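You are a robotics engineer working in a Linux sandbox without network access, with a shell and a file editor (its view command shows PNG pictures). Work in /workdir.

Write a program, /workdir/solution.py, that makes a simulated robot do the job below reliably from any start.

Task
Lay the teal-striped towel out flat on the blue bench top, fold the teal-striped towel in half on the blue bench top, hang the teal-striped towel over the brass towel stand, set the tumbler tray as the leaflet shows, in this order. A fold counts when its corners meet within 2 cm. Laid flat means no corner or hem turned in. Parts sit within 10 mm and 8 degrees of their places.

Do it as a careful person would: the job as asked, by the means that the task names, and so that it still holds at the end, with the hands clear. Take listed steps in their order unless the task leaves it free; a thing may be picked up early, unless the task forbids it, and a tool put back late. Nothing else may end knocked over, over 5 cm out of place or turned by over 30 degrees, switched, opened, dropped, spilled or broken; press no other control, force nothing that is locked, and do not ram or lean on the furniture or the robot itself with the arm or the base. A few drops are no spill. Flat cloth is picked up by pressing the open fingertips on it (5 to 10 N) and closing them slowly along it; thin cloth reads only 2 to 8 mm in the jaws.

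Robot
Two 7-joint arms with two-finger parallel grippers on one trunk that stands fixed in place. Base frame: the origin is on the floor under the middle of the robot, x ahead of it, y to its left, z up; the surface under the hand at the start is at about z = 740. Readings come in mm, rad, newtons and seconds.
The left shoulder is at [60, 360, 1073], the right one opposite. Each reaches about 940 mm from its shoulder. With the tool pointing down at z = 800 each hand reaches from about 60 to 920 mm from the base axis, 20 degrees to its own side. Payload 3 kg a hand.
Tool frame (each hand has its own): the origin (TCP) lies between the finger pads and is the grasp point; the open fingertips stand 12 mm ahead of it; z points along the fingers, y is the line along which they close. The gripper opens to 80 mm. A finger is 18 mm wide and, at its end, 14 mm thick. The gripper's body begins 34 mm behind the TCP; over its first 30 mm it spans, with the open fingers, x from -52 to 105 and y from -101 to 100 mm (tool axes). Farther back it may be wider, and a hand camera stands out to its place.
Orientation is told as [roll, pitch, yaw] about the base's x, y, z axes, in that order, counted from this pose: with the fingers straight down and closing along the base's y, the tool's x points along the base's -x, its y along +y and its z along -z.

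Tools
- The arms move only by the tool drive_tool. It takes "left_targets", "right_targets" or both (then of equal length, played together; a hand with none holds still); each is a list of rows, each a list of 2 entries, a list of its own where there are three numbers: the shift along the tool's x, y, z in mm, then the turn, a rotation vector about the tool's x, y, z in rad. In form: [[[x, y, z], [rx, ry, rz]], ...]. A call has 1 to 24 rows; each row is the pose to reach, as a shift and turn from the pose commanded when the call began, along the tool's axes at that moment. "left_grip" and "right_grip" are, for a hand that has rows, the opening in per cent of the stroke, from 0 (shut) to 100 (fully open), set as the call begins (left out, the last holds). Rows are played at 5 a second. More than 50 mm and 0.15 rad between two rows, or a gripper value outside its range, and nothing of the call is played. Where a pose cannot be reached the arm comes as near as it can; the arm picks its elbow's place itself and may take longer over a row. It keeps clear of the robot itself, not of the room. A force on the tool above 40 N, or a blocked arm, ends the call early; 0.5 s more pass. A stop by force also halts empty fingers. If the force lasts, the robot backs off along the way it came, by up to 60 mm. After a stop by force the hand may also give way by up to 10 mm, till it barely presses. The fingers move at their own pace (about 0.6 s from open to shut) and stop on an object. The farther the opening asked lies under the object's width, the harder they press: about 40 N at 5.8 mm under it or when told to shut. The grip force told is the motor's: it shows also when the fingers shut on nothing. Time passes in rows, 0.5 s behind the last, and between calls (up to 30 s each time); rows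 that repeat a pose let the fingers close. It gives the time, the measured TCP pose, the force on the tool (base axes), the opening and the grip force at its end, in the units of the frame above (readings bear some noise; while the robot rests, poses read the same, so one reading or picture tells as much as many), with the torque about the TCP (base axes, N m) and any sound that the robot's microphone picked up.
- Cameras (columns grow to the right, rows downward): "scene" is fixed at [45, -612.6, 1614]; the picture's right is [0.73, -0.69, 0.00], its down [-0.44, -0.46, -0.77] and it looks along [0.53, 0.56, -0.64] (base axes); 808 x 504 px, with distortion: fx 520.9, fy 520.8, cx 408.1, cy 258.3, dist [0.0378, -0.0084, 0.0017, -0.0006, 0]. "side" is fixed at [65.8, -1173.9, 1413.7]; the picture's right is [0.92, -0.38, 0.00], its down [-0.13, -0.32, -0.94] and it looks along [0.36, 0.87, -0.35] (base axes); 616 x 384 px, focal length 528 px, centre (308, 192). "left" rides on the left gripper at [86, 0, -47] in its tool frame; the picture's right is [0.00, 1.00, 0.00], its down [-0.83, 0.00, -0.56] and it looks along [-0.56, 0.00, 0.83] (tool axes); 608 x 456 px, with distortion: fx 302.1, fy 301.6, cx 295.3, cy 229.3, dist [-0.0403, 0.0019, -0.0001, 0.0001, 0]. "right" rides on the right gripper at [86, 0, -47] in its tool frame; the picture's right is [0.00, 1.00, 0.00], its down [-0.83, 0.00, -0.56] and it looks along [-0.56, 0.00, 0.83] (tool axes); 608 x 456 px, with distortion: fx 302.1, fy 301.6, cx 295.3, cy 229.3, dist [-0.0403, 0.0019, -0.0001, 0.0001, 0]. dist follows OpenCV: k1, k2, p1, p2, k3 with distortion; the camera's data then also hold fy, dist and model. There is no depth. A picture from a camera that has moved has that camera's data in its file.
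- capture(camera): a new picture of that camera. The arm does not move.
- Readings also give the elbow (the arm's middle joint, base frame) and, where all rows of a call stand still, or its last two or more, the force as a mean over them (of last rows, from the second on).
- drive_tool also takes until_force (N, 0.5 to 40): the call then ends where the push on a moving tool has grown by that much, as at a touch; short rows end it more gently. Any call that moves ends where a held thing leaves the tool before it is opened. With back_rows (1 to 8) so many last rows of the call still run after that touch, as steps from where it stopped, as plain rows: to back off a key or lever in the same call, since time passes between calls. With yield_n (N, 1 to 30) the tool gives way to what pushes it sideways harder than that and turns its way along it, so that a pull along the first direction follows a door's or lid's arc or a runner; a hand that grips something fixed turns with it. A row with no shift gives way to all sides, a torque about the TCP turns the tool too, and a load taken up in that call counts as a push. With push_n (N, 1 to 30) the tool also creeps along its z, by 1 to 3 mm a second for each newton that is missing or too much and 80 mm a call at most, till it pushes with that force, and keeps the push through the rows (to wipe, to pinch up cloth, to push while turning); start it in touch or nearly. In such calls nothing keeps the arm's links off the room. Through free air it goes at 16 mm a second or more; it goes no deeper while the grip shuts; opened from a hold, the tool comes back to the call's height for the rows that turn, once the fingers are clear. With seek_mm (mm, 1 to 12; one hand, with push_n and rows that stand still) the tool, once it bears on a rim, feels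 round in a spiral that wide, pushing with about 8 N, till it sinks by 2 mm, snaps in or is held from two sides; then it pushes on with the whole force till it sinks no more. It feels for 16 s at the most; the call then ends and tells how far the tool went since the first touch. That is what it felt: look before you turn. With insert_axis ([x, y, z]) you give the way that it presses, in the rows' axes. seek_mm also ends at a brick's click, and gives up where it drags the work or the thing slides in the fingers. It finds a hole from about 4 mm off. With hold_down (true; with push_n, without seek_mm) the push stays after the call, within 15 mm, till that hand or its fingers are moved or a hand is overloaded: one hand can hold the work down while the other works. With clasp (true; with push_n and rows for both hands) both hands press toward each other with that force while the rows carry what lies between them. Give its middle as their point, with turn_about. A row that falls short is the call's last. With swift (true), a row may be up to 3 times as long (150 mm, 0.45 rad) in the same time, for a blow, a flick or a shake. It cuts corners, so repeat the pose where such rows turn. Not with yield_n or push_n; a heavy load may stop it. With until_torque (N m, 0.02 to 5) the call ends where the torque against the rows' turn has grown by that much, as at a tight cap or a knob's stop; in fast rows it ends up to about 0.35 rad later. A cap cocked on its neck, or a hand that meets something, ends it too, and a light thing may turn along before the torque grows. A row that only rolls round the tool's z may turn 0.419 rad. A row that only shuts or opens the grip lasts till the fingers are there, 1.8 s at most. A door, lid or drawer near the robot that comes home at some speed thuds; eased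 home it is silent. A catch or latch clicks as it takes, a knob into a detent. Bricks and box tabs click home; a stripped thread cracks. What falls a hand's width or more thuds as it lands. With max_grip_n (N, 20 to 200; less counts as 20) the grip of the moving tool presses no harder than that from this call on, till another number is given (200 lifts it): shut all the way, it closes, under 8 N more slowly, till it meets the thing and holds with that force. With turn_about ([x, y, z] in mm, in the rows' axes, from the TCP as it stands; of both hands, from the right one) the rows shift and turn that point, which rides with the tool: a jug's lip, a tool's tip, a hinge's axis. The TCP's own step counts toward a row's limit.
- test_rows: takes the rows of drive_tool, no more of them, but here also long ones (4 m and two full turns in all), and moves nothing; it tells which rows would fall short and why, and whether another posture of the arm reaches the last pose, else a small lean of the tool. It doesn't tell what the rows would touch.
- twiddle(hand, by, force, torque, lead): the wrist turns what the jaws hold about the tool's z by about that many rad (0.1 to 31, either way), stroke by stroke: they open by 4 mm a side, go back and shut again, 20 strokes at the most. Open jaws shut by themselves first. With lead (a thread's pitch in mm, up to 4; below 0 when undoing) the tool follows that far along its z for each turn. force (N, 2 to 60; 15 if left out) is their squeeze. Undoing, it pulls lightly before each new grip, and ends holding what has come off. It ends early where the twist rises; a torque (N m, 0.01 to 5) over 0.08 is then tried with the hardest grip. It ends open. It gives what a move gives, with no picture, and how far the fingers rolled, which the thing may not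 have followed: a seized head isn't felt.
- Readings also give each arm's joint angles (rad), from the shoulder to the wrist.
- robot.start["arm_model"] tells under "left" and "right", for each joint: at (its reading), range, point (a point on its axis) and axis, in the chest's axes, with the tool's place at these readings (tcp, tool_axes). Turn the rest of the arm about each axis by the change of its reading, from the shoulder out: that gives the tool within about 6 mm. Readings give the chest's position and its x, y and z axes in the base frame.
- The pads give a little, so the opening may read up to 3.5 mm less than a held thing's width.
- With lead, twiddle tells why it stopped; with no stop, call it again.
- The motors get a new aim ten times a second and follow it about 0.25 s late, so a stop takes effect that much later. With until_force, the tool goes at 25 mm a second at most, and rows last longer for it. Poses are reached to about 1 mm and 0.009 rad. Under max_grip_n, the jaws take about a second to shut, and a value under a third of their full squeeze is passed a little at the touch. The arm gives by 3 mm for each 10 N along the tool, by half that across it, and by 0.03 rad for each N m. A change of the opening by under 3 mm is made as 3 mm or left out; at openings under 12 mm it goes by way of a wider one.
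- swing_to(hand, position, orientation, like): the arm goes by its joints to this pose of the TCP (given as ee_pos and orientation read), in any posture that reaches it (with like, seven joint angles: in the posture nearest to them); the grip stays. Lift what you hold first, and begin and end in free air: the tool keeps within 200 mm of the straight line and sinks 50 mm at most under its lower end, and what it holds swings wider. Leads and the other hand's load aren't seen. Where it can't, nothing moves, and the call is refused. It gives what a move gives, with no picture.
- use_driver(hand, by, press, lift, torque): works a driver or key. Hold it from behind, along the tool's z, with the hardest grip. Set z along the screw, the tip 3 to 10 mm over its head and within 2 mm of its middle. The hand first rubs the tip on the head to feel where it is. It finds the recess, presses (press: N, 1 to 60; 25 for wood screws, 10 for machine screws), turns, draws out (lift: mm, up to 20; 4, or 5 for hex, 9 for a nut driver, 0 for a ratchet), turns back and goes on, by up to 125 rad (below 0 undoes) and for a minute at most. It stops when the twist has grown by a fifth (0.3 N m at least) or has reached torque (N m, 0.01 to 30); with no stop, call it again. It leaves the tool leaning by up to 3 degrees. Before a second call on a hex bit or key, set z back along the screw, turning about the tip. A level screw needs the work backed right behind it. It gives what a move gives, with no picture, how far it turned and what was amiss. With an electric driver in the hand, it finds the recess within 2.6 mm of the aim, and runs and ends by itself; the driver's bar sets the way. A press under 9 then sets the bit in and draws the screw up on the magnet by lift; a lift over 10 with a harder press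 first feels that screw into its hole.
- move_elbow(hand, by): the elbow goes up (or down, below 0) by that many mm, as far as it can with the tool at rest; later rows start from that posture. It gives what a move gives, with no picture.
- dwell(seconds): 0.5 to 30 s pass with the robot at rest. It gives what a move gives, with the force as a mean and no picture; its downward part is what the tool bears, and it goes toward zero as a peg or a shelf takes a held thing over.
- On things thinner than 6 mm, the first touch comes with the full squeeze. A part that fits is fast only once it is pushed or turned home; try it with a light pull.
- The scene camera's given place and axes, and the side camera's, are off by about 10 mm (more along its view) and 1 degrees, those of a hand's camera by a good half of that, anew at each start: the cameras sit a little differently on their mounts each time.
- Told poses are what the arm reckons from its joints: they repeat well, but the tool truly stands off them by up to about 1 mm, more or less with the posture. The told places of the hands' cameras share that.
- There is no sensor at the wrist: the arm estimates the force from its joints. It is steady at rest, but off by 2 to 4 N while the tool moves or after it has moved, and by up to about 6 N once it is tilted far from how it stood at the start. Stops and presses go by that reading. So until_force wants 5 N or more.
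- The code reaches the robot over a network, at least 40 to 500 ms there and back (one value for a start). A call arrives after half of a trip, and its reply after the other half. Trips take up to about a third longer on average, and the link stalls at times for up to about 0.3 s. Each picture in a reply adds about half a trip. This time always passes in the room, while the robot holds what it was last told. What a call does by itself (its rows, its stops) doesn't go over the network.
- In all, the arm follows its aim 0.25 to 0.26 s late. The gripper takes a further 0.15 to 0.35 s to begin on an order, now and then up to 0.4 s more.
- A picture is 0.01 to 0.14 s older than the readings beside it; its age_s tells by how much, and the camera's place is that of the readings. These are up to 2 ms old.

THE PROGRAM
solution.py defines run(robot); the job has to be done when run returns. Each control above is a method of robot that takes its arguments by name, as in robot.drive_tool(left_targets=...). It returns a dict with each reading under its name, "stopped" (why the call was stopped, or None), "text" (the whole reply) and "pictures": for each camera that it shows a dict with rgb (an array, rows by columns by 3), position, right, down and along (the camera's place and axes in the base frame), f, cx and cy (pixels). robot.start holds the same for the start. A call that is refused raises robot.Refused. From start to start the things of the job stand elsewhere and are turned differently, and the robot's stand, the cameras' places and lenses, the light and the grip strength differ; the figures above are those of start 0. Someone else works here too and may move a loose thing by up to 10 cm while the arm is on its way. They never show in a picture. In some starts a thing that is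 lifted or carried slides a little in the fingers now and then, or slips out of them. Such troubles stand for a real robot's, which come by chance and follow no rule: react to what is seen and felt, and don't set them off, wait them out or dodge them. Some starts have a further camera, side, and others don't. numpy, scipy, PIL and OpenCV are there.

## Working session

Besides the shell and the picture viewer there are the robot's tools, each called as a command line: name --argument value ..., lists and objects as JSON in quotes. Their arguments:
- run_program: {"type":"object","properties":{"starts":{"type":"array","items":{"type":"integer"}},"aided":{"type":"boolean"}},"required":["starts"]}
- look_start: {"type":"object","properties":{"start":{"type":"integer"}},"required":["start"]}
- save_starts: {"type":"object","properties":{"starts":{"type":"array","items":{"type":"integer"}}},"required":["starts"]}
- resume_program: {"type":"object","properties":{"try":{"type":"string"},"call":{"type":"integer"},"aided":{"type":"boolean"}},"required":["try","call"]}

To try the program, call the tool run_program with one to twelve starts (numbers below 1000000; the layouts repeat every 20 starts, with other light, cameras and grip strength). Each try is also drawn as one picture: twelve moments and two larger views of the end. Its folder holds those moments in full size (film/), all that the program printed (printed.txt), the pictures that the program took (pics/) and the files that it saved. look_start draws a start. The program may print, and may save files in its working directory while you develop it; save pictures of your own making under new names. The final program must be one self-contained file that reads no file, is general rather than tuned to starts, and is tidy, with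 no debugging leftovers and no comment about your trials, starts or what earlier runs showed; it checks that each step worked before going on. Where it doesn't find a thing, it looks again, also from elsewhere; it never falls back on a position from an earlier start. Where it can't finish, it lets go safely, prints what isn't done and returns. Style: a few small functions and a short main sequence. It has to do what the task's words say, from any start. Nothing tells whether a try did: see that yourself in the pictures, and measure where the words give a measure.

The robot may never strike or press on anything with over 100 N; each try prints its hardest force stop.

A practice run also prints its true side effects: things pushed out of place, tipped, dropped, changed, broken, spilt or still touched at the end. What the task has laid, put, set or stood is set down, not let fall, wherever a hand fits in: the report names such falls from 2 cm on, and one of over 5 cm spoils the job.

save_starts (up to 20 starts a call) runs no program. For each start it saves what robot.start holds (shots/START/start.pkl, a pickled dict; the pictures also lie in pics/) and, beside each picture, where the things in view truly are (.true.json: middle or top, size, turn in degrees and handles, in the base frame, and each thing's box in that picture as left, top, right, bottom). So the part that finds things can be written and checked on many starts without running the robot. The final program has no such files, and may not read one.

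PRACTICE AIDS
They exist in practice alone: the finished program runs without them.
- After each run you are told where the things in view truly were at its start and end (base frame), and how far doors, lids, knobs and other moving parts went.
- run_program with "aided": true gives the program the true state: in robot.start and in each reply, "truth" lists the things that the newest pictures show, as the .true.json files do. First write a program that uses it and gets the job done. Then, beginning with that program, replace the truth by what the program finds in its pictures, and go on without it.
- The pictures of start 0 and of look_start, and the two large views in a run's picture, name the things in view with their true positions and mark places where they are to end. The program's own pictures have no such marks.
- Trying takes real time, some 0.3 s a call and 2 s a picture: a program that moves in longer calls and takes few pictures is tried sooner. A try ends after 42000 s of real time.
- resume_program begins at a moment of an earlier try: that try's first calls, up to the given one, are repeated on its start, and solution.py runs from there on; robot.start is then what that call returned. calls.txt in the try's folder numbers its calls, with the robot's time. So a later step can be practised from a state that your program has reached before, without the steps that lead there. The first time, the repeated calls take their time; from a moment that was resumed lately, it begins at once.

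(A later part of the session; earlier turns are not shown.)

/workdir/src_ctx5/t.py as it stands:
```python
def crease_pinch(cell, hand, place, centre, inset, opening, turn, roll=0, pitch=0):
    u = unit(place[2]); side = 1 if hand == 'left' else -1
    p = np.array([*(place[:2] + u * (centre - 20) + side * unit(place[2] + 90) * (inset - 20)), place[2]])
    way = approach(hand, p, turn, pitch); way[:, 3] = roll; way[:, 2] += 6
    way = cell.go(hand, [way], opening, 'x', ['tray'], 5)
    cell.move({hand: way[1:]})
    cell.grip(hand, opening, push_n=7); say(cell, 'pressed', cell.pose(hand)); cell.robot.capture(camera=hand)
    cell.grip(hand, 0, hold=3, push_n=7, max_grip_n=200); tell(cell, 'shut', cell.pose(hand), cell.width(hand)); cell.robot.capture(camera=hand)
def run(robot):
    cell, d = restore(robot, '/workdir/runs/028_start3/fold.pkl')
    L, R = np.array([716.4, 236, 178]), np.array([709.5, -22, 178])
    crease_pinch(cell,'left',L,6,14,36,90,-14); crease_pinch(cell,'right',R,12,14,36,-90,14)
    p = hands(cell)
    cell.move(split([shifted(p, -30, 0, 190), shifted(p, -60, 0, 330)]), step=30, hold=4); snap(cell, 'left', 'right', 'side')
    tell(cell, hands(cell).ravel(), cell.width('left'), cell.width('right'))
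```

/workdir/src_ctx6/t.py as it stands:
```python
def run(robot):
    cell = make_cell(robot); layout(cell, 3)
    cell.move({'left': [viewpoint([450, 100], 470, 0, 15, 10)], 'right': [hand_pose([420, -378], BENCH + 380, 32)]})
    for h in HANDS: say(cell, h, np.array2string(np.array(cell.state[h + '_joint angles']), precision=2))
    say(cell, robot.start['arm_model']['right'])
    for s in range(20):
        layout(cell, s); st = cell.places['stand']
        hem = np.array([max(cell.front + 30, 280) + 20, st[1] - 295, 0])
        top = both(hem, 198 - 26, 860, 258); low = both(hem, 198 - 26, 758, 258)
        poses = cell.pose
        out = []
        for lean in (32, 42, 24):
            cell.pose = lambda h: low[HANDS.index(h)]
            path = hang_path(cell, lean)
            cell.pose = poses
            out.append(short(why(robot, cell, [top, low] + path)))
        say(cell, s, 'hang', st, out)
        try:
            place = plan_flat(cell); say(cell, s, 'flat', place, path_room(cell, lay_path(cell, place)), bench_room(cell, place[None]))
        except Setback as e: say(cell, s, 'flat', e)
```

View /workdir/tmp/s.png

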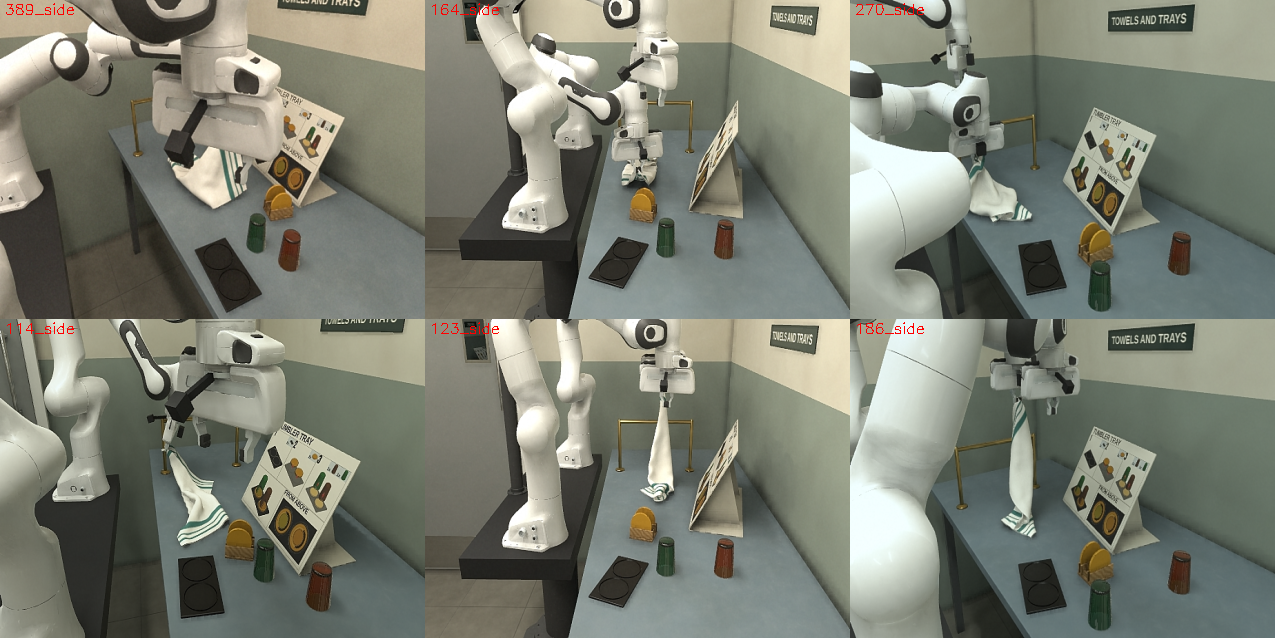

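```bash
cd /workdir; ls; wc -l src/*.py; cat make.sh; cat src/dev.py; cat src/t.py
```

```text
base.py
lg.sh
lib0.py
make.sh
montage.py
pics
runs
sheet.py
shots
solution.py
src
src_ctx4
src_ctx5
src_ctx6
start0
t1.py
tmp
   72 src/dev.py
   16 src/layouts.py
  415 src/p1.py
  197 src/p2.py
   96 src/p3.py
  375 src/p4.py
  187 src/p5.py
  177 src/p6.py
   77 src/p7.py
    9 src/t.py
   15 src/t0.py
   25 src/t_drop.py
 1661 total
#!/bin/bash
# make.sh [dev tail files...]
cd /workdir; cat src/p[1-9].py "$@" > solution.py; python3 -m pyflakes solution.py 2>/dev/null; python3 -c "import ast;ast.parse(open('solution.py').read())"; wc -l solution.py


# ---- dev
import time, pickle, traceback
np.set_printoptions(precision=0, suppress=True, linewidth=200)
LOG = open('log.txt', 'w')
def say(cell, *a):
    print('[%5.1f]' % cell.state['time_s'], *a, file=LOG, flush=True)
def tell(cell, *a):
    say(cell, *a); print('[%5.1f]' % cell.state['time_s'], *a)
DEBUG = say
def truth(cell, rep):
    for t in rep.get('truth') or []:
        if 'own_corners' in t: say(cell, 'TRUTH', t['own_corners'], t['lies_open'], t['top_z'])
def snap(cell, *cams):
    for c in cams:
        if c == 'side' and 'side' not in cell.cams: c = 'scene'
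        truth(cell, cell.robot.capture(camera=c))
def traced(name, before=(), after=(), show=True):
    f = globals()[name]
    def g(cell, *a, **k):
        snap(cell, *before); t = time.process_time()
        r = f(cell, *a, **k)
        if show: say(cell, name, *[x for x in a if isinstance(x, str)], '' if r is None or isinstance(r, (View, dict)) else r, 'L', cell.pose('left'), cell.width('left'), 'R', cell.pose('right'), cell.width('right'), 'cpu %.1f' % (time.process_time() - t))
        snap(cell, *[a[0] if c == 'hand' else c for c in after])
        return r
    globals()[name] = g
_locate = locate
def locate(views, model, guess, span, turn=0):
    m = _locate(views, model, guess, span, turn); print('    locate', model.material, np.array(guess), span, '->', np.array2string(m.place, precision=1), '%.2f' % m.score, file=LOG, flush=True); return m
def dump(cell, tag, **extra):
    pickle.dump(dict(mounts=cell.mounts, tints=cell.tints, places=cell.places, bodies=cell.bodies, front=cell.front, towel=cell.towel, shapes=cell.shapes, **extra), open(tag + '.pkl', 'wb'))
    say(cell, 'CHECKPOINT', tag)
class Spy:
    def __init__(self, robot): self._r = robot; self.start = robot.start; self.Refused = robot.Refused
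    def __getattr__(self, n):
        f = getattr(self._r, n)
        def g(**k):
            r = f(**k)
            if n == 'test_rows' and 'short' in r['text']: print('    no reach:', r['text'][:260].replace('\n', ' '), file=LOG, flush=True)
            if n == 'drive_tool' and (r['stopped'] or 'sound' in r['text'].lower() or 'heard' in r['text'].lower()): print('    [%.1f] stop/sound:' % r['time_s'], r['stopped'], [l for l in r['text'].split('\n') if 'sound' in l.lower() or 'heard' in l.lower()], file=LOG, flush=True)
            return r
        return g
def make_cell(robot):
    cell = Cell(Spy(robot)); cell.cams = list(robot.start.get('pictures', {}))
    return cell
def failed(cell, e):
    tb = [f.name for f in traceback.extract_tb(e.__traceback__) if f.name != 'g']
    tell(cell, 'SETBACK', str(e)[:120], '>'.join(tb[1:])); say(cell, traceback.format_exc()); snap(cell, 'side', 'left', 'right')
_search = search
def search(views, model, spots, yaws=(0,), count=1):
    m = _search(views, model, spots, yaws, count)
    if len(yaws) == 24: print('    search', model.material, '->', np.array2string(m[0].place, precision=1), '%.2f' % m[0].score, file=LOG, flush=True)
    return m
def restore(robot, f):
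    cell = make_cell(robot); d = pickle.load(open(f, 'rb')) if isinstance(f, str) else f
    for k in 'mounts tints places bodies front shapes towel'.split():
        if k in d: setattr(cell, k, d[k])
    cell.shapes.setdefault('mat', ring(MAT_RADIUS, BENCH + 6)); cell.cams = ['side']
    return cell, d
FAILED = failed
def CHECKPOINT(cell, tag):
    dump(cell, tag); snap(cell, 'side')
_init = Cell.__init__
def _spy_init(self, robot):
    _init(self, robot if isinstance(robot, Spy) else Spy(robot)); self.cams = list(robot.start.get('pictures', {}))
Cell.__init__ = _spy_init
_run = run
def run(robot):
    try: _run(robot)
    except Exception as e:
        print(traceback.format_exc(), file=LOG, flush=True); print('CRASH', repr(e)[:150], [(f.name, f.lineno) for f in traceback.extract_tb(e.__traceback__)][-4:])
def run(robot):
    cell, d = restore(robot, '/workdir/runs/045_start12/survey.pkl')
    cell.state = dict(robot.start); cell.move(split([hands(cell)]))
    poses = hands(cell)
    cell.move(split([poses]), 16, hold=2)
    cell.move(split([shifted(poses, -25, 0, -8), shifted(poses, -52, 0, -10)]), step=6)
    snap(cell, 'left', 'right')
    cell.move(split([shifted(poses, -52, 0, 35)]))
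    overview(cell, np.array([486, 143, 0]))
```

```bash
cd /workdir; cat src/p1.py src/p2.py
```

```text
"""Lay a towel flat, fold it, hang it over its stand, then set the tumbler tray.

Lengths are in mm and angles in degrees, in the base frame. A hand's pose is
[x, y, z, roll, pitch, yaw]; the place of a thing on the bench is [x, y, yaw].
"""
import itertools
from collections import namedtuple
from contextlib import suppress

import cv2
import numpy as np
from scipy.optimize import least_squares
from scipy.spatial.transform import Rotation

HANDS = ("left", "right")
SIDE, OTHER = {"left": 1, "right": -1}, {"left": "right", "right": "left"}
SHOULDER = {"left": np.array([60, 360, 1073]), "right": np.array([60, -360, 1073])}
MID_YAW = {"left": -65, "right": 65}       # middle of each wrist's travel
CAMERA = np.array([86, 0, -47])            # hand camera in the tool frame
CAMERA_TILT = 34                           # between its view and the fingers

BENCH = 740
CLOTH = BENCH + 4
TOWEL_LENGTH, TOWEL_WIDTH = 480, 298
INSET = 20                                 # a corner is pinched this far inside both edges
CREASE_INSET = 42                          # the folded towel is pinched this far from its crease
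RAIL, RAIL_LENGTH = BENCH + 213, 360
LEAFLET_SLOPE, LEAFLET_HEIGHT = np.tan(np.radians(30)), 262
TRAY_FLOOR, RING_OFFSET = BENCH + 6, 47    # the rings lie this far from the tray's middle
MAT_RADIUS, MAT_TOP = 38, TRAY_FLOOR + 6
MAT_CENTRE, SLOTS = BENCH + 44, (22, -22)  # where the mats stand in their rack
GLASS_HEIGHT = 85


class Setback(Exception):
    """A step did not come out as it should."""


class OutOfReach(Setback):
    """An arm cannot get where it is needed."""


# ------------------------------------------------------------------ geometry

def unit(yaw):
    return np.array([np.cos(np.radians(yaw)), np.sin(np.radians(yaw))])


def bearing(vector):
    return np.degrees(np.arctan2(vector[1], vector[0]))


def wrap(angle, middle=0, period=360):
    return (angle - middle + period / 2) % period - period / 2 + middle


def ramp(value, low, high):
    return np.clip((value - low) / (high - low), 0, 1)


def lattice(*ticks):
    return np.array(list(itertools.product(*ticks)), float)


def rod(start, end, count):
    return np.linspace(start, end, count)


def ring(radius, z, angles=range(0, 360, 20)):
    return np.array([[*(radius * unit(angle)), z] for angle in angles])


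def put(points, places):
    """Points of a thing's own frame in the base frame, for one place or many."""
    x, y, yaw = np.moveaxis(np.asarray(places, float)[..., None], -2, 0)
    u, v, z = np.asarray(points, float).T
    cos, sin = np.cos(np.radians(yaw)), np.sin(np.radians(yaw))
    return np.stack(np.broadcast_arrays(x + u * cos - v * sin, y + u * sin + v * cos, z), -1)


def axes_of(pose):
    turn = Rotation.from_euler("xyz", np.asarray(pose)[..., 3:], degrees=True)
    return turn.as_matrix() @ np.diag([-1, 1, -1])


def hand_pose(xy, z, yaw, pitch=0, roll=0):
    return np.array([xy[0], xy[1], z, roll, pitch, yaw], float)


def shifted(pose, dx=0, dy=0, dz=0):
    return np.add(pose, [dx, dy, dz, 0, 0, 0])


def backed_off(pose, distance):
    return shifted(pose, *(-distance * axes_of(pose)[:, 2]))


def viewpoint(xy, distance, yaw=0, tilt=5, aside=0):
    """The hand's pose from which its camera sees a spot of the bench, `tilt` off the vertical
    and `aside` off the picture's middle, away from the fingers."""
    pose = hand_pose(xy, BENCH, yaw, CAMERA_TILT - aside - tilt)
    ahead, across = unit(CAMERA_TILT - aside)
    return shifted(pose, *(-axes_of(pose) @ (CAMERA + distance * np.array([-across, 0, ahead]))))


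# ------------------------------------------------------------------ pictures

class View:
    """A hand camera's picture, with the correction of that camera's mount."""

    def __init__(self, picture, mount=np.zeros(6)):
        told = np.column_stack([picture[key] for key in ("right", "down", "along")])
        self.origin = picture["position"] + told @ mount[3:]
        self.axes = told @ Rotation.from_rotvec(mount[:3]).as_matrix()
        self.lens = np.array([[picture["f"], 0, picture["cx"]],
                              [0, picture.get("fy", picture["f"]), picture["cy"]], [0, 0, 1]])
        self.dist = np.array(picture.get("dist", np.zeros(5)), float)
        self.rgb = np.asarray(picture["rgb"])
        self.maps = {}

    def pixels(self, points):
        x, y, z = np.moveaxis((points - self.origin) @ self.axes, -1, 0)
        x, y = x / np.maximum(z, 1), y / np.maximum(z, 1)
        r2 = np.minimum(x * x + y * y, 3)
        gain = 1 + self.dist[0] * r2 + self.dist[1] * r2 * r2
        return np.stack([x * gain, y * gain], -1) * np.diag(self.lens)[:2] + self.lens[:2, 2]

    def rays(self, pixels):
        """Unit directions in the camera's own axes."""
        flat = cv2.undistortPoints(pixels.reshape(-1, 1, 2), self.lens, self.dist)[:, 0]
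        rays = np.column_stack([flat, np.ones(len(flat))])
        return rays / np.linalg.norm(rays, axis=1, keepdims=True)

    def read(self, image, points):
        """The image's values where the points appear; NaN outside the picture."""
        pixels = self.pixels(points).astype(np.float32).reshape(-1, 2)
        rows = np.resize(pixels, (len(pixels) // 1000 + 1, 1000, 2))
        values = cv2.remap(image, rows, None, cv2.INTER_LINEAR, borderValue=(np.nan,) * 3)
        return values.reshape(-1, *image.shape[2:])[:len(pixels)].reshape(
            points.shape[:-1] + image.shape[2:])

    def logs(self):
        return np.log(cv2.GaussianBlur(self.rgb.astype(np.float32), (0, 0), 0.7) + 2)

    def classify(self, tint, pose, opening):
        """Rate each pixel from 0 to 1 for each material, by its colour against the bench's."""
        logs = self.logs()
        red, blue = (logs[..., c] - logs[..., 1] - tint[c] for c in (0, 2))
        bench = ramp(np.hypot(red, blue), 0.09, 0.04)
        light = logs[..., 1] - np.median(logs[..., 1][bench >= min(1, bench.max())])
        white = ramp(light + 1.5 * np.clip(red - blue, 0, 0.2), 0.35, 0.55) * ramp(blue, -0.35, -0.25)
        teal = ramp(red - 0.8 * blue, -0.05, -0.25)
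        warm = ramp(red, 0.12, 0.22) * ramp(blue, -0.25, -0.4)
        maps = {"bench": bench * ramp(light, 0.5, 0.35), "teal": teal, "warm": warm,
                "stripe": ramp(red - 0.8 * blue, 0.12, -0.05),
                "striped": cv2.dilate(teal, np.ones((21, 21))),
                "cloth": np.minimum(white + teal, 1),
                "mat": warm * ramp(blue, -0.65, -0.95),
                "brass": warm * ramp(red, 0.45, 0.35),
                "green": ramp(blue, -0.08, -0.2) * ramp(red, 0.04, -0.04) * (1 - teal),
                "brown": ramp(red, 0.15, 0.35) * ramp(red + blue, -0.12, 0.02),
                "tray": ramp(red, 0.03, 0.07) * ramp(red - blue, 0.45, 0.35) * ramp(light, 0.3, 0.1)}
        hidden = np.zeros(light.shape, np.float32)
        for side in (1, -1):
            finger = [[x, side * (opening / 2 + y), z] for x in (-12, 12)
                      for y, z in ((-4, 14), (17, 14), (-4, -12), (17, -4), (8, -34), (46, -34))]
            outline = self.pixels(pose[:3] + finger @ axes_of(pose).T).astype(np.int32)
            cv2.fillConvexPoly(hidden, cv2.convexHull(outline), np.nan)
        self.maps = {name: (cv2.GaussianBlur(image, (0, 0), 0.7) + hidden).astype(np.float32)
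                     for name, image in maps.items()}
        return self


def bench_tint(views):
    """Log colour of the bench against its green: the bluest wide area in one camera's pictures."""
    spots = lattice(range(250, 900, 10), range(-600, 500, 10), [BENCH])
    colours = np.concatenate([view.read(view.logs(), spots) for view in views])
    colours = (colours - colours[:, 1:2])[~np.isnan(colours[:, 0])]
    blueness = colours[:, 2] - colours[:, 0]
    return np.median(colours[abs(blueness - np.percentile(blueness, 85)) < 0.06], axis=0)


def match_features(views):
    """Features seen in two views: the two views' numbers and the ray in each."""
    found = []
    for view in views:
        grey = cv2.cvtColor(view.rgb, cv2.COLOR_RGB2GRAY)
        keys, looks = cv2.SIFT_create(1200, contrastThreshold=0.015).detectAndCompute(grey, None)
        found.append((view.rays(cv2.KeyPoint_convert(keys) - 0.25), looks))
    pairs = [(i, j, found[i][0][best.queryIdx], found[j][0][best.trainIdx])
             for i, j in itertools.combinations(range(len(views)), 2)
             for best, second in cv2.BFMatcher().knnMatch(found[i][1], found[j][1], k=2)
             if best.distance < 0.8 * second.distance]
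    return [np.array(column) for column in zip(*pairs)]


def calibrate(shots):
    """The mounts that make the matched rays of (hand, picture) shots meet, and where they meet."""
    first, second, ray_a, ray_b = match_features([View(picture) for _, picture in shots])
    spread = np.tile(np.repeat([0.01, 7], 3), 2)

    def meet(guess):
        mounts = dict(zip(HANDS, (guess * spread).reshape(2, 6)))
        views = [View(picture, mounts[hand]) for hand, picture in shots]
        axes, origins = np.array([v.axes for v in views]), np.array([v.origin for v in views])
        a, b = np.einsum("nij,nj->ni", axes[first], ray_a), np.einsum("nij,nj->ni", axes[second], ray_b)
        base, normal = origins[second] - origins[first], np.cross(a, b)
        size = np.linalg.norm(normal, axis=1)
        s, t = ((np.cross(base, ray) * normal).sum(1) / size ** 2 for ray in (b, a))
        miss = views[0].lens[0, 0] * (base * normal).sum(1) / size / np.hypot(s, t)
        sound = (size > 0.1) & (np.minimum(s, t) > 200) & (np.minimum(s, t) < 1600)
        return miss, sound, origins[first] + a * s[:, None], mounts

    guess = np.zeros(12)
    for gate, scale in ((15, 3), (4, 0.5), (1.5, 0.5)):
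        miss, sound = meet(guess)[:2]
        keep = sound & (abs(miss) < gate)
        guess = least_squares(lambda g: np.r_[meet(g)[0][keep] / scale, g], guess, loss="soft_l1").x
    points, mounts = meet(guess)[2:]
    return mounts, points[keep]


# ------------------------------------------------------------ finding things

# A model has a landmark, which must show its material, and cues: each is a material,
# points of the thing that show it and points beside the thing that do not.
Model = namedtuple("Model", "material landmark cues")
Match = namedtuple("Match", "place score")


def glass_radius(from_mouth):
    return np.interp(from_mouth, [0, GLASS_HEIGHT], [29.5, 23.7])


def glass_points(margin=0):
    return np.concatenate([ring(glass_radius(z) + margin, BENCH + z) for z in (2, 42, 84)])


def glass_model(colour):
    return Model(colour, [0, 0, BENCH + 42], [(colour, glass_points(-3), None)])


def standing_model(colour, z):
    """The outline of a glass that stands mouth down at a height, seen along its x."""
    def silhouette(margin):
        sides = [ring(glass_radius(up) + margin, z + up, (-90, 90)) for up in range(25, 80, 10)]
        return np.concatenate([ring(glass_radius(85) + margin, z + 85, range(-90, 91, 10)), *sides])
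    return Model(colour, [0, 0, z + 85], [(colour, np.r_[silhouette(-2), silhouette(-6)], np.r_[silhouette(2), silhouette(6)])])


def lying_model(colour):
    """The outline of a glass that lies with its mouth toward its x, seen from above."""
    def silhouette(margin):
        sides = [[GLASS_HEIGHT / 2 - up, side * (glass_radius(up) + margin), BENCH + glass_radius(up)]
                 for up in range(5, 85, 5) for side in (1, -1)]
        ends = lattice(np.array([1, -1]) * (GLASS_HEIGHT / 2 + 2 * margin), range(-18, 19, 6), [BENCH + 27])
        return np.r_[sides, ends]
    return Model(colour, [0, 0, BENCH + 27], [(colour, np.r_[silhouette(-2), silhouette(-6)], np.r_[silhouette(2), silhouette(6)])])


def mat_arcs(slots, *radii):
    return np.array([[r * c, slot, MAT_CENTRE + r * s] for slot in slots for r in radii
                     for c, s in map(unit, range(0, 181, 18))]).reshape(-1, 3)


def rack_model(slots):
    return Model("warm", [0, 0, BENCH + 20], [("mat", mat_arcs(slots, 27, 31, 35), mat_arcs(slots, 39, 43))])


def rim_model():
    """A standing mat, seen edge on."""
    return Model("mat", [0, 0, MAT_CENTRE + 36], [("mat", mat_arcs((-2, 0, 2), 36), mat_arcs((-7, -5, 5, 7), 36))])


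def mat_model(z):
    return Model("mat", [0, 0, z], [("mat", np.r_[ring(31, z), ring(35, z)], np.r_[ring(39, z), ring(43, z)])])


def outline(half_x, half_y, z, count=10):
    corners = [[half_x * i, half_y * j, z] for i, j in ((1, 1), (-1, 1), (-1, -1), (1, -1), (1, 1))]
    return np.concatenate([rod(a, b, count) for a, b in zip(corners, corners[1:])])


def tray_model():
    def rims(z, *margins):
        return np.concatenate([outline(100 + m, 53 + m, z) for m in margins])
    return Model("tray", [0, 0, TRAY_FLOOR], [("tray", rims(BENCH + 7, -2, -8), rims(BENCH + 4, 3, 9))])


def stand_points(count):
    ends = [[-RAIL_LENGTH / 2, 0, RAIL], [RAIL_LENGTH / 2, 0, RAIL]]
    return np.concatenate([rod(*ends, count)] + [rod(end, [*end[:2], BENCH + 5], count) for end in ends])


def stand_model():
    skin = np.concatenate([stand_points(10) + offset for offset in 4 * np.r_[np.eye(3), -np.eye(3)]])
    return Model("brass", [0, 0, RAIL], [("brass", skin, None)])


def patch(side, along, across=(3, 9, 16), z=CLOTH):
    """Points of the towel, given from a corner along its long edge and across, in the frame
    of that corner's pinch point: x runs in along the long edge, the hem toward y * side."""
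    return (lattice(along, across, [z]) - [INSET, INSET, 0]) * [1, side, 1]


def stripe_cue(side, across):
    return "stripe", patch(side, (19, 22, 42, 63, 73), across), patch(side, (5, 11, 29, 35, 51), across)


def edge_cues(side, size=1, z=CLOTH):
    along, across = size * np.array([6, 14, 24, 34, 46]), size * np.array([4, 9, 14])
    return [("cloth", patch(side, (4, 9), across, z), patch(side, (-4, -9), across, z)),
            ("cloth", patch(side, along, (3, 7), z), patch(side, along, (-3, -7), z))]


def corner_model(side):
    """A corner that lies flat."""
    return Model("teal", patch(side, [68], [10])[0], edge_cues(side) + [stripe_cue(side, (3, 9, 16))])


def tip_model(side):
    """A corner that sticks out of a heap, however bent; a pleat has more cloth beside it."""
    free = "cloth", patch(side, (6, 20, 34), (3, 7)), patch(side, (-8, 6, 20, 34), (-14, -22, -32))
    striped = "striped", patch(side, (22, 42, 60), [6]), None
    return Model("striped", patch(side, [55], [8])[0], edge_cues(side) + [free, striped])


def end_model():
    """Any end that sticks out of a heap, against its x."""
    beside = np.r_[ring(30, CLOTH, range(60, 301, 20)), ring(42, CLOTH, range(120, 241, 20))]
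    return Model("striped", [20, 0, CLOTH], [("cloth", lattice((-16, -8, 4, 20), (-3, 3), [CLOTH]), beside)])


def crease_model(side):
    """An end of the fold's crease; it is pinched farther in than a corner, to catch both layers."""
    deeper = np.array([CREASE_INSET - INSET, -4 * side, 0])
    cues = [(material, on - deeper, off - deeper) for material, on, off in edge_cues(side, 2.2, CLOTH + 6)]
    return Model("cloth", [0, 0, CLOTH + 8], cues)


def shown(views, material, points):
    """How much each point looks like a material, as a mean over the views that see it."""
    values = np.array([view.read(view.maps[material], points) for view in views])
    seen = ~np.isnan(values)
    return np.where(seen, values, 0).sum(0) / np.maximum(seen.sum(0), min(len(views), 2))


def score(views, cues, places):
    """From 0 to 1; every cue has to fit for a high score."""
    def level(material, points):
        return 0 if points is None else shown(views, material, put(points, places)).mean(-1)
    contrasts = [level(material, on) - level(material, off) for material, on, off in cues]
    return (np.mean(contrasts, axis=0) + np.min(contrasts, axis=0)) / 2


def refine(views, cues, place, turn):
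    steps = lattice((0, -1, 1), (0, -1, 1), (0, -1, 1)) * [3, 3, turn]
    for shrink in 0.85 ** np.arange(16):
        trials = place + steps * shrink
        scores = score(views, cues, trials)
        place = trials[scores.argmax()]
    return Match(place, scores.max())


def search(views, model, spots, yaws=(0,), count=1):
    """The best matches of a model whose landmark is at one of the spots, best first."""
    there = shown(views, model.material, np.column_stack([spots, np.full(len(spots), model.landmark[2])]))
    spots = spots[np.argsort(-there)[:min((there > 0.4).sum(), 2500)]]
    if not len(spots):
        return [Match(np.zeros(3), 0)]
    places = [np.column_stack([spots - put([model.landmark], [0, 0, yaw])[0, :2], np.full(len(spots), yaw)])
              for yaw in yaws]
    scores = np.concatenate([score(views, model.cues, part) for part in places])
    places, matches = np.concatenate(places), []
    for _ in range(count):
        place = places[scores.argmax()]
        matches.append(refine(views, model.cues, place, np.ptp(yaws) / len(yaws) / 2))
        scores[np.linalg.norm(places[:, :2] - place[:2], axis=1) < 50] = -1
    return sorted(matches, key=lambda match: -match.score)


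def around(xy, span, step=3):
    ticks = np.arange(-span, span + 1, step)
    return lattice(ticks, ticks) + xy[:2]


def locate(views, model, guess, span, turn=0):
    """The best match within `span` and `turn` of a guessed place."""
    landmark = put([model.landmark], guess)[0]
    return search(views, model, around(landmark, span), guess[2] + np.linspace(-turn, turn, turn // 4 + 1))[0]


def find_front(views):
    """x of the bench's front edge."""
    xs = np.arange(120, 620, 2)
    spots = lattice(xs, range(-550, 400, 10), [BENCH]).reshape(len(xs), -1, 3)
    blue = np.median(shown(views, "bench", spots), axis=1)
    return xs[np.argmax(blue > 0.3)]


def find_leaflet(points, front):
    """The middle of the leaflet's lower edge with the way it faces, and its half width."""
    points = points[(points[:, 0] > front + 280) & (abs(points[:, 2] - BENCH - 140) < 125)]
    best = np.zeros(len(points), bool)
    for yaw in np.arange(-40, 40, 0.5):
        depth = points[:, :2] @ unit(yaw) - (points[:, 2] - BENCH) * LEAFLET_SLOPE
        near = abs(depth[:, None] - depth[::5]) < 4
        on = near[:, near.sum(0).argmax()]
        if on.sum() > best.sum():
            best, facing, distance = on, yaw, np.median(depth[on])
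    if best.sum() < 30:
        raise Setback("the leaflet was not found")
    low, high = np.percentile(points[best, :2] @ unit(facing + 90), [1, 99])
    middle = distance * unit(facing) + (low + high) / 2 * unit(facing + 90)
    return np.array([*middle, facing]), (high - low) / 2 + 30


# ------------------------------------------------------------------ the robot

def hand_boxes(opening):
    """Boxes in the tool frame round the fingers, their links, body, camera, handle and wrist."""
    half = opening / 2
    return np.array([[[-10, -half - 15, -10], [10, half + 15, 12]],
                     [[-12, -half - 35, -34], [12, half + 35, -10]],
                     [[-52, -101, -110], [35, 101, -34]],
                     [[35, -22, -72], [108, 22, -30]],
                     [[-92, -25, -150], [0, 25, -100]],
                     [[-60, -60, -270], [60, 60, -110]]])


PARKED = {hand: hand_pose([420, 450 * SIDE[hand]], BENCH + 380, MID_YAW[hand] / 2) for hand in HANDS}
EASY_POSTURE = [0, -0.3, 0, 2.2, 0, 1.4, 0]
LOAD = np.array([[-34, -34, -72], [34, 34, 22]])      # round a mat or glass in the fingers


def box_distance(points, low, high):
    """From each point to a box; below zero inside it."""
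    beyond = np.maximum(low - points, points - high)
    return np.linalg.norm(np.maximum(beyond, 0), axis=-1) + np.minimum(beyond.max(-1), 0)


def between(waypoints, step=45, turn=7.5):
    """Poses that lead through the waypoints, for one hand or for both, in small enough steps."""
    poses = []
    for start, end in zip(waypoints, waypoints[1:]):
        change = (end - start).reshape(-1, 6)
        count = max(np.linalg.norm(change[:, :3], axis=1).max() / step, abs(change[:, 3:]).sum(1).max() / turn)
        poses.extend(np.linspace(start, end, int(np.ceil(count)) + 1)[1:])
    return np.array(poses or waypoints[-1:])


def rows_from(start, poses):
    axes = axes_of(start)
    turns = Rotation.from_matrix(axes.T @ axes_of(poses)).as_rotvec()
    return np.stack([(poses[:, :3] - start[:3]) @ axes, turns], 1).tolist()


class Cell:
    """The robot, with what it has found out about its cameras and the bench."""

    def __init__(self, robot):
        self.robot, self.state = robot, dict(robot.start)
        self.mounts, self.tints = {}, {}
        self.shapes = {name: thing.shape for name, thing in THINGS.items()}
        self.shapes["mat"] = ring(MAT_RADIUS, BENCH + 6)
        self.places, self.bodies = {}, {}
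        self.front, self.towel = None, None
        self.load, self.pinching = None, set()
        self.setbacks, self.lifts, self.touch_ups = 0, 0, 0

    def pose(self, hand):
        roll, pitch, yaw = np.degrees(self.state[hand + "_orientation"])
        return np.array([*self.state[hand + "_ee_pos"], roll, pitch, wrap(yaw, MID_YAW[hand])])

    def width(self, hand):
        return self.state[hand + "_width"]

    def picture(self, hand):
        return self.robot.capture(camera=hand)["pictures"][hand]

    def look(self, hand):
        view = View(self.picture(hand), self.mounts[hand])
        return view.classify(self.tints[hand], self.pose(hand), self.width(hand))

    def note(self, name, place):
        self.places[name], self.bodies[name] = place, put(self.shapes[name], place)

    def obstacles(self, without=()):
        return np.concatenate([body for name, body in self.bodies.items() if name not in without])

    def clearance(self, hand, poses, opening, without=()):
        """The least room that the hand and its load have at any of these poses, both from the
        things on the bench and from the pose where the elbow is fully bent."""
        points, boxes, least = self.obstacles(without), hand_boxes(opening), 60
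        for pose in np.reshape(poses, (-1, 6)):
            axes = axes_of(pose)
            flange = pose[:3] - 207 * axes[:, 2]
            inward = np.cross(axes[:, 2], np.cross(SHOULDER[hand] - flange, axes[:, 2]))
            wrist = flange + 88 * inward / np.linalg.norm(inward)
            near = points[np.linalg.norm(points - pose[:3], axis=1) < 340] - pose[:3]
            least = min(least, np.linalg.norm(points - wrist, axis=1).min() - 85,
                        (np.linalg.norm(SHOULDER[hand] - wrist) - 195) / 2,
                        box_distance((near @ axes)[:, None], boxes[:, 0], boxes[:, 1]).min(initial=least))
            if self.load and hand == "right":
                least = box_distance(near, *LOAD).min(initial=least)
        return least

    def reaches(self, paths):
        """Whether the hands can follow these waypoints from where they are."""
        waypoints = [np.array([self.pose(hand) for hand in paths]), *np.stack(list(paths.values()), 1)]
        poses = between(waypoints, step=1000, turn=100)
        rows = {hand + "_targets": rows_from(self.pose(hand), poses[:, i]) for i, hand in enumerate(paths)}
        return "short" not in self.robot.test_rows(**rows)["text"]

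    def move(self, paths, opening=None, step=45, hold=0, **options):
        """Lead hands through their waypoints, {hand: poses}; tells whether a touch ended it."""
        starts = np.array([self.pose(hand) for hand in paths])
        poses = between([starts, *np.stack(list(paths.values()), 1)], step)
        poses = np.concatenate([poses, poses[-1:].repeat(hold, 0)])
        for part in np.array_split(poses, -(-len(poses) // 22)):
            for i, hand in enumerate(paths):
                options[hand + "_targets"] = rows_from(starts[i], part[:, i])
                if opening is not None:
                    options[hand + "_grip"] = opening / 0.8
            self.state.update(self.robot.drive_tool(**options))
            if self.state["stopped"] and "as was asked" in self.state["stopped"]:
                return True
            if self.state["stopped"]:
                raise Setback(self.state["stopped"])
            starts = part[-1]
            missed = max(np.linalg.norm(self.pose(hand)[:3] - starts[i, :3]) for i, hand in enumerate(paths))
            if missed > 10 and "push_n" not in options:
                raise OutOfReach("an arm did not reach its pose")
        return False

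    def grip(self, hand, opening, hold=2, **options):
        self.move({hand: [self.pose(hand)]}, opening, hold=hold, **options)

    def route(self, hand, poses):
        """The lowest clear way to the first of these poses from which the arm can follow the rest."""
        start, goal = self.pose(hand), poses[0]

        def via(pose, height, out=0):
            radial = pose[:2] - SHOULDER[hand][:2]
            return shifted(pose, *(max(out - np.linalg.norm(radial), 0) * unit(bearing(radial))), max(height - pose[2], 0))
        middle = (start + goal) / 2
        routes = [[via(start, height, out), via(middle, height, 1.1 * out), via(goal, height, out), goal]
                  for height in (0, BENCH + 180, BENCH + 260, BENCH + 340) for out in (0, 360)]
        opening = self.width(hand)
        ends = max(self.clearance(hand, [start, goal], opening) - 2, -5)
        rooms = np.array([self.clearance(hand, between([start, *route], 25), opening) for route in routes])
        order = np.argsort(-np.minimum(rooms, min(25, ends)), kind="stable")
        return next((routes[i] for i in order[rooms[order] >= min(5, ends)][:3]
                     if self.reaches({hand: routes[i] + list(poses[1:])})), None)

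    def swing(self, hand, pose):
        """Go to a pose by the joints, into the arm's easy posture."""
        with suppress(self.robot.Refused):
            self.state.update(self.robot.swing_to(hand=hand, position=pose[:3].tolist(), like=EASY_POSTURE,
                                                  orientation=np.radians(pose[3:]).tolist()))

    def relax(self, hand):
        """Untwist an arm whose elbow has wandered."""
        DEBUG(self, "joints", hand, np.round(self.state[hand + "_joint angles"], 1).tolist())
        if abs(self.state[hand + "_joint angles"][2]) > 0.5:
            self.swing(hand, self.pose(hand))
            DEBUG(self, "relaxed", hand, np.round(self.state[hand + "_joint angles"], 1).tolist())

    def unwind(self, hand):
        pose = self.pose(hand)
        with suppress(Setback):
            self.move({hand: [shifted(pose, dz=max(BENCH + 340 - pose[2], 0))]})
        if self.pose(hand)[2] > BENCH + 200:
            self.swing(hand, PARKED[hand])

    def go(self, hand, ways, opening, what, without=(), enough=15):
        """Of several lists of waypoints, take the first that has room and is in reach, and travel
        to its beginning. If the arm's posture is in the way, unwind it and try once more."""
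        routes = {}

        def usable(way):
            routes[hand] = self.route(hand, way)
            return routes[hand]
        for last in (False, True):
            try:
                way = choose(ways, lambda way: self.clearance(hand, between(way, 25), opening, without),
                             usable, what, enough)
                self.move({hand: routes[hand]}, None if self.load and hand == "right" else opening)
                return way
            except OutOfReach:
                if last:
                    raise
                self.unwind(hand)

    def park(self, hand):
        self.go(hand, [[PARKED[hand]]], 80, "park")
        self.relax(hand)


def choose(options, room, usable, what, enough=15, least=3):
    """The first usable option with enough room; failing that, the usable one with the most."""
    tight = []
    for option in options:
        space = room(option)
        if space >= enough and usable(option):
            return option
        if least <= space < enough:
            tight.append((-space, len(tight), option))
    for _, _, option in sorted(tight):
        if usable(option):
            return option
    raise OutOfReach("there is no room to " + what)
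```

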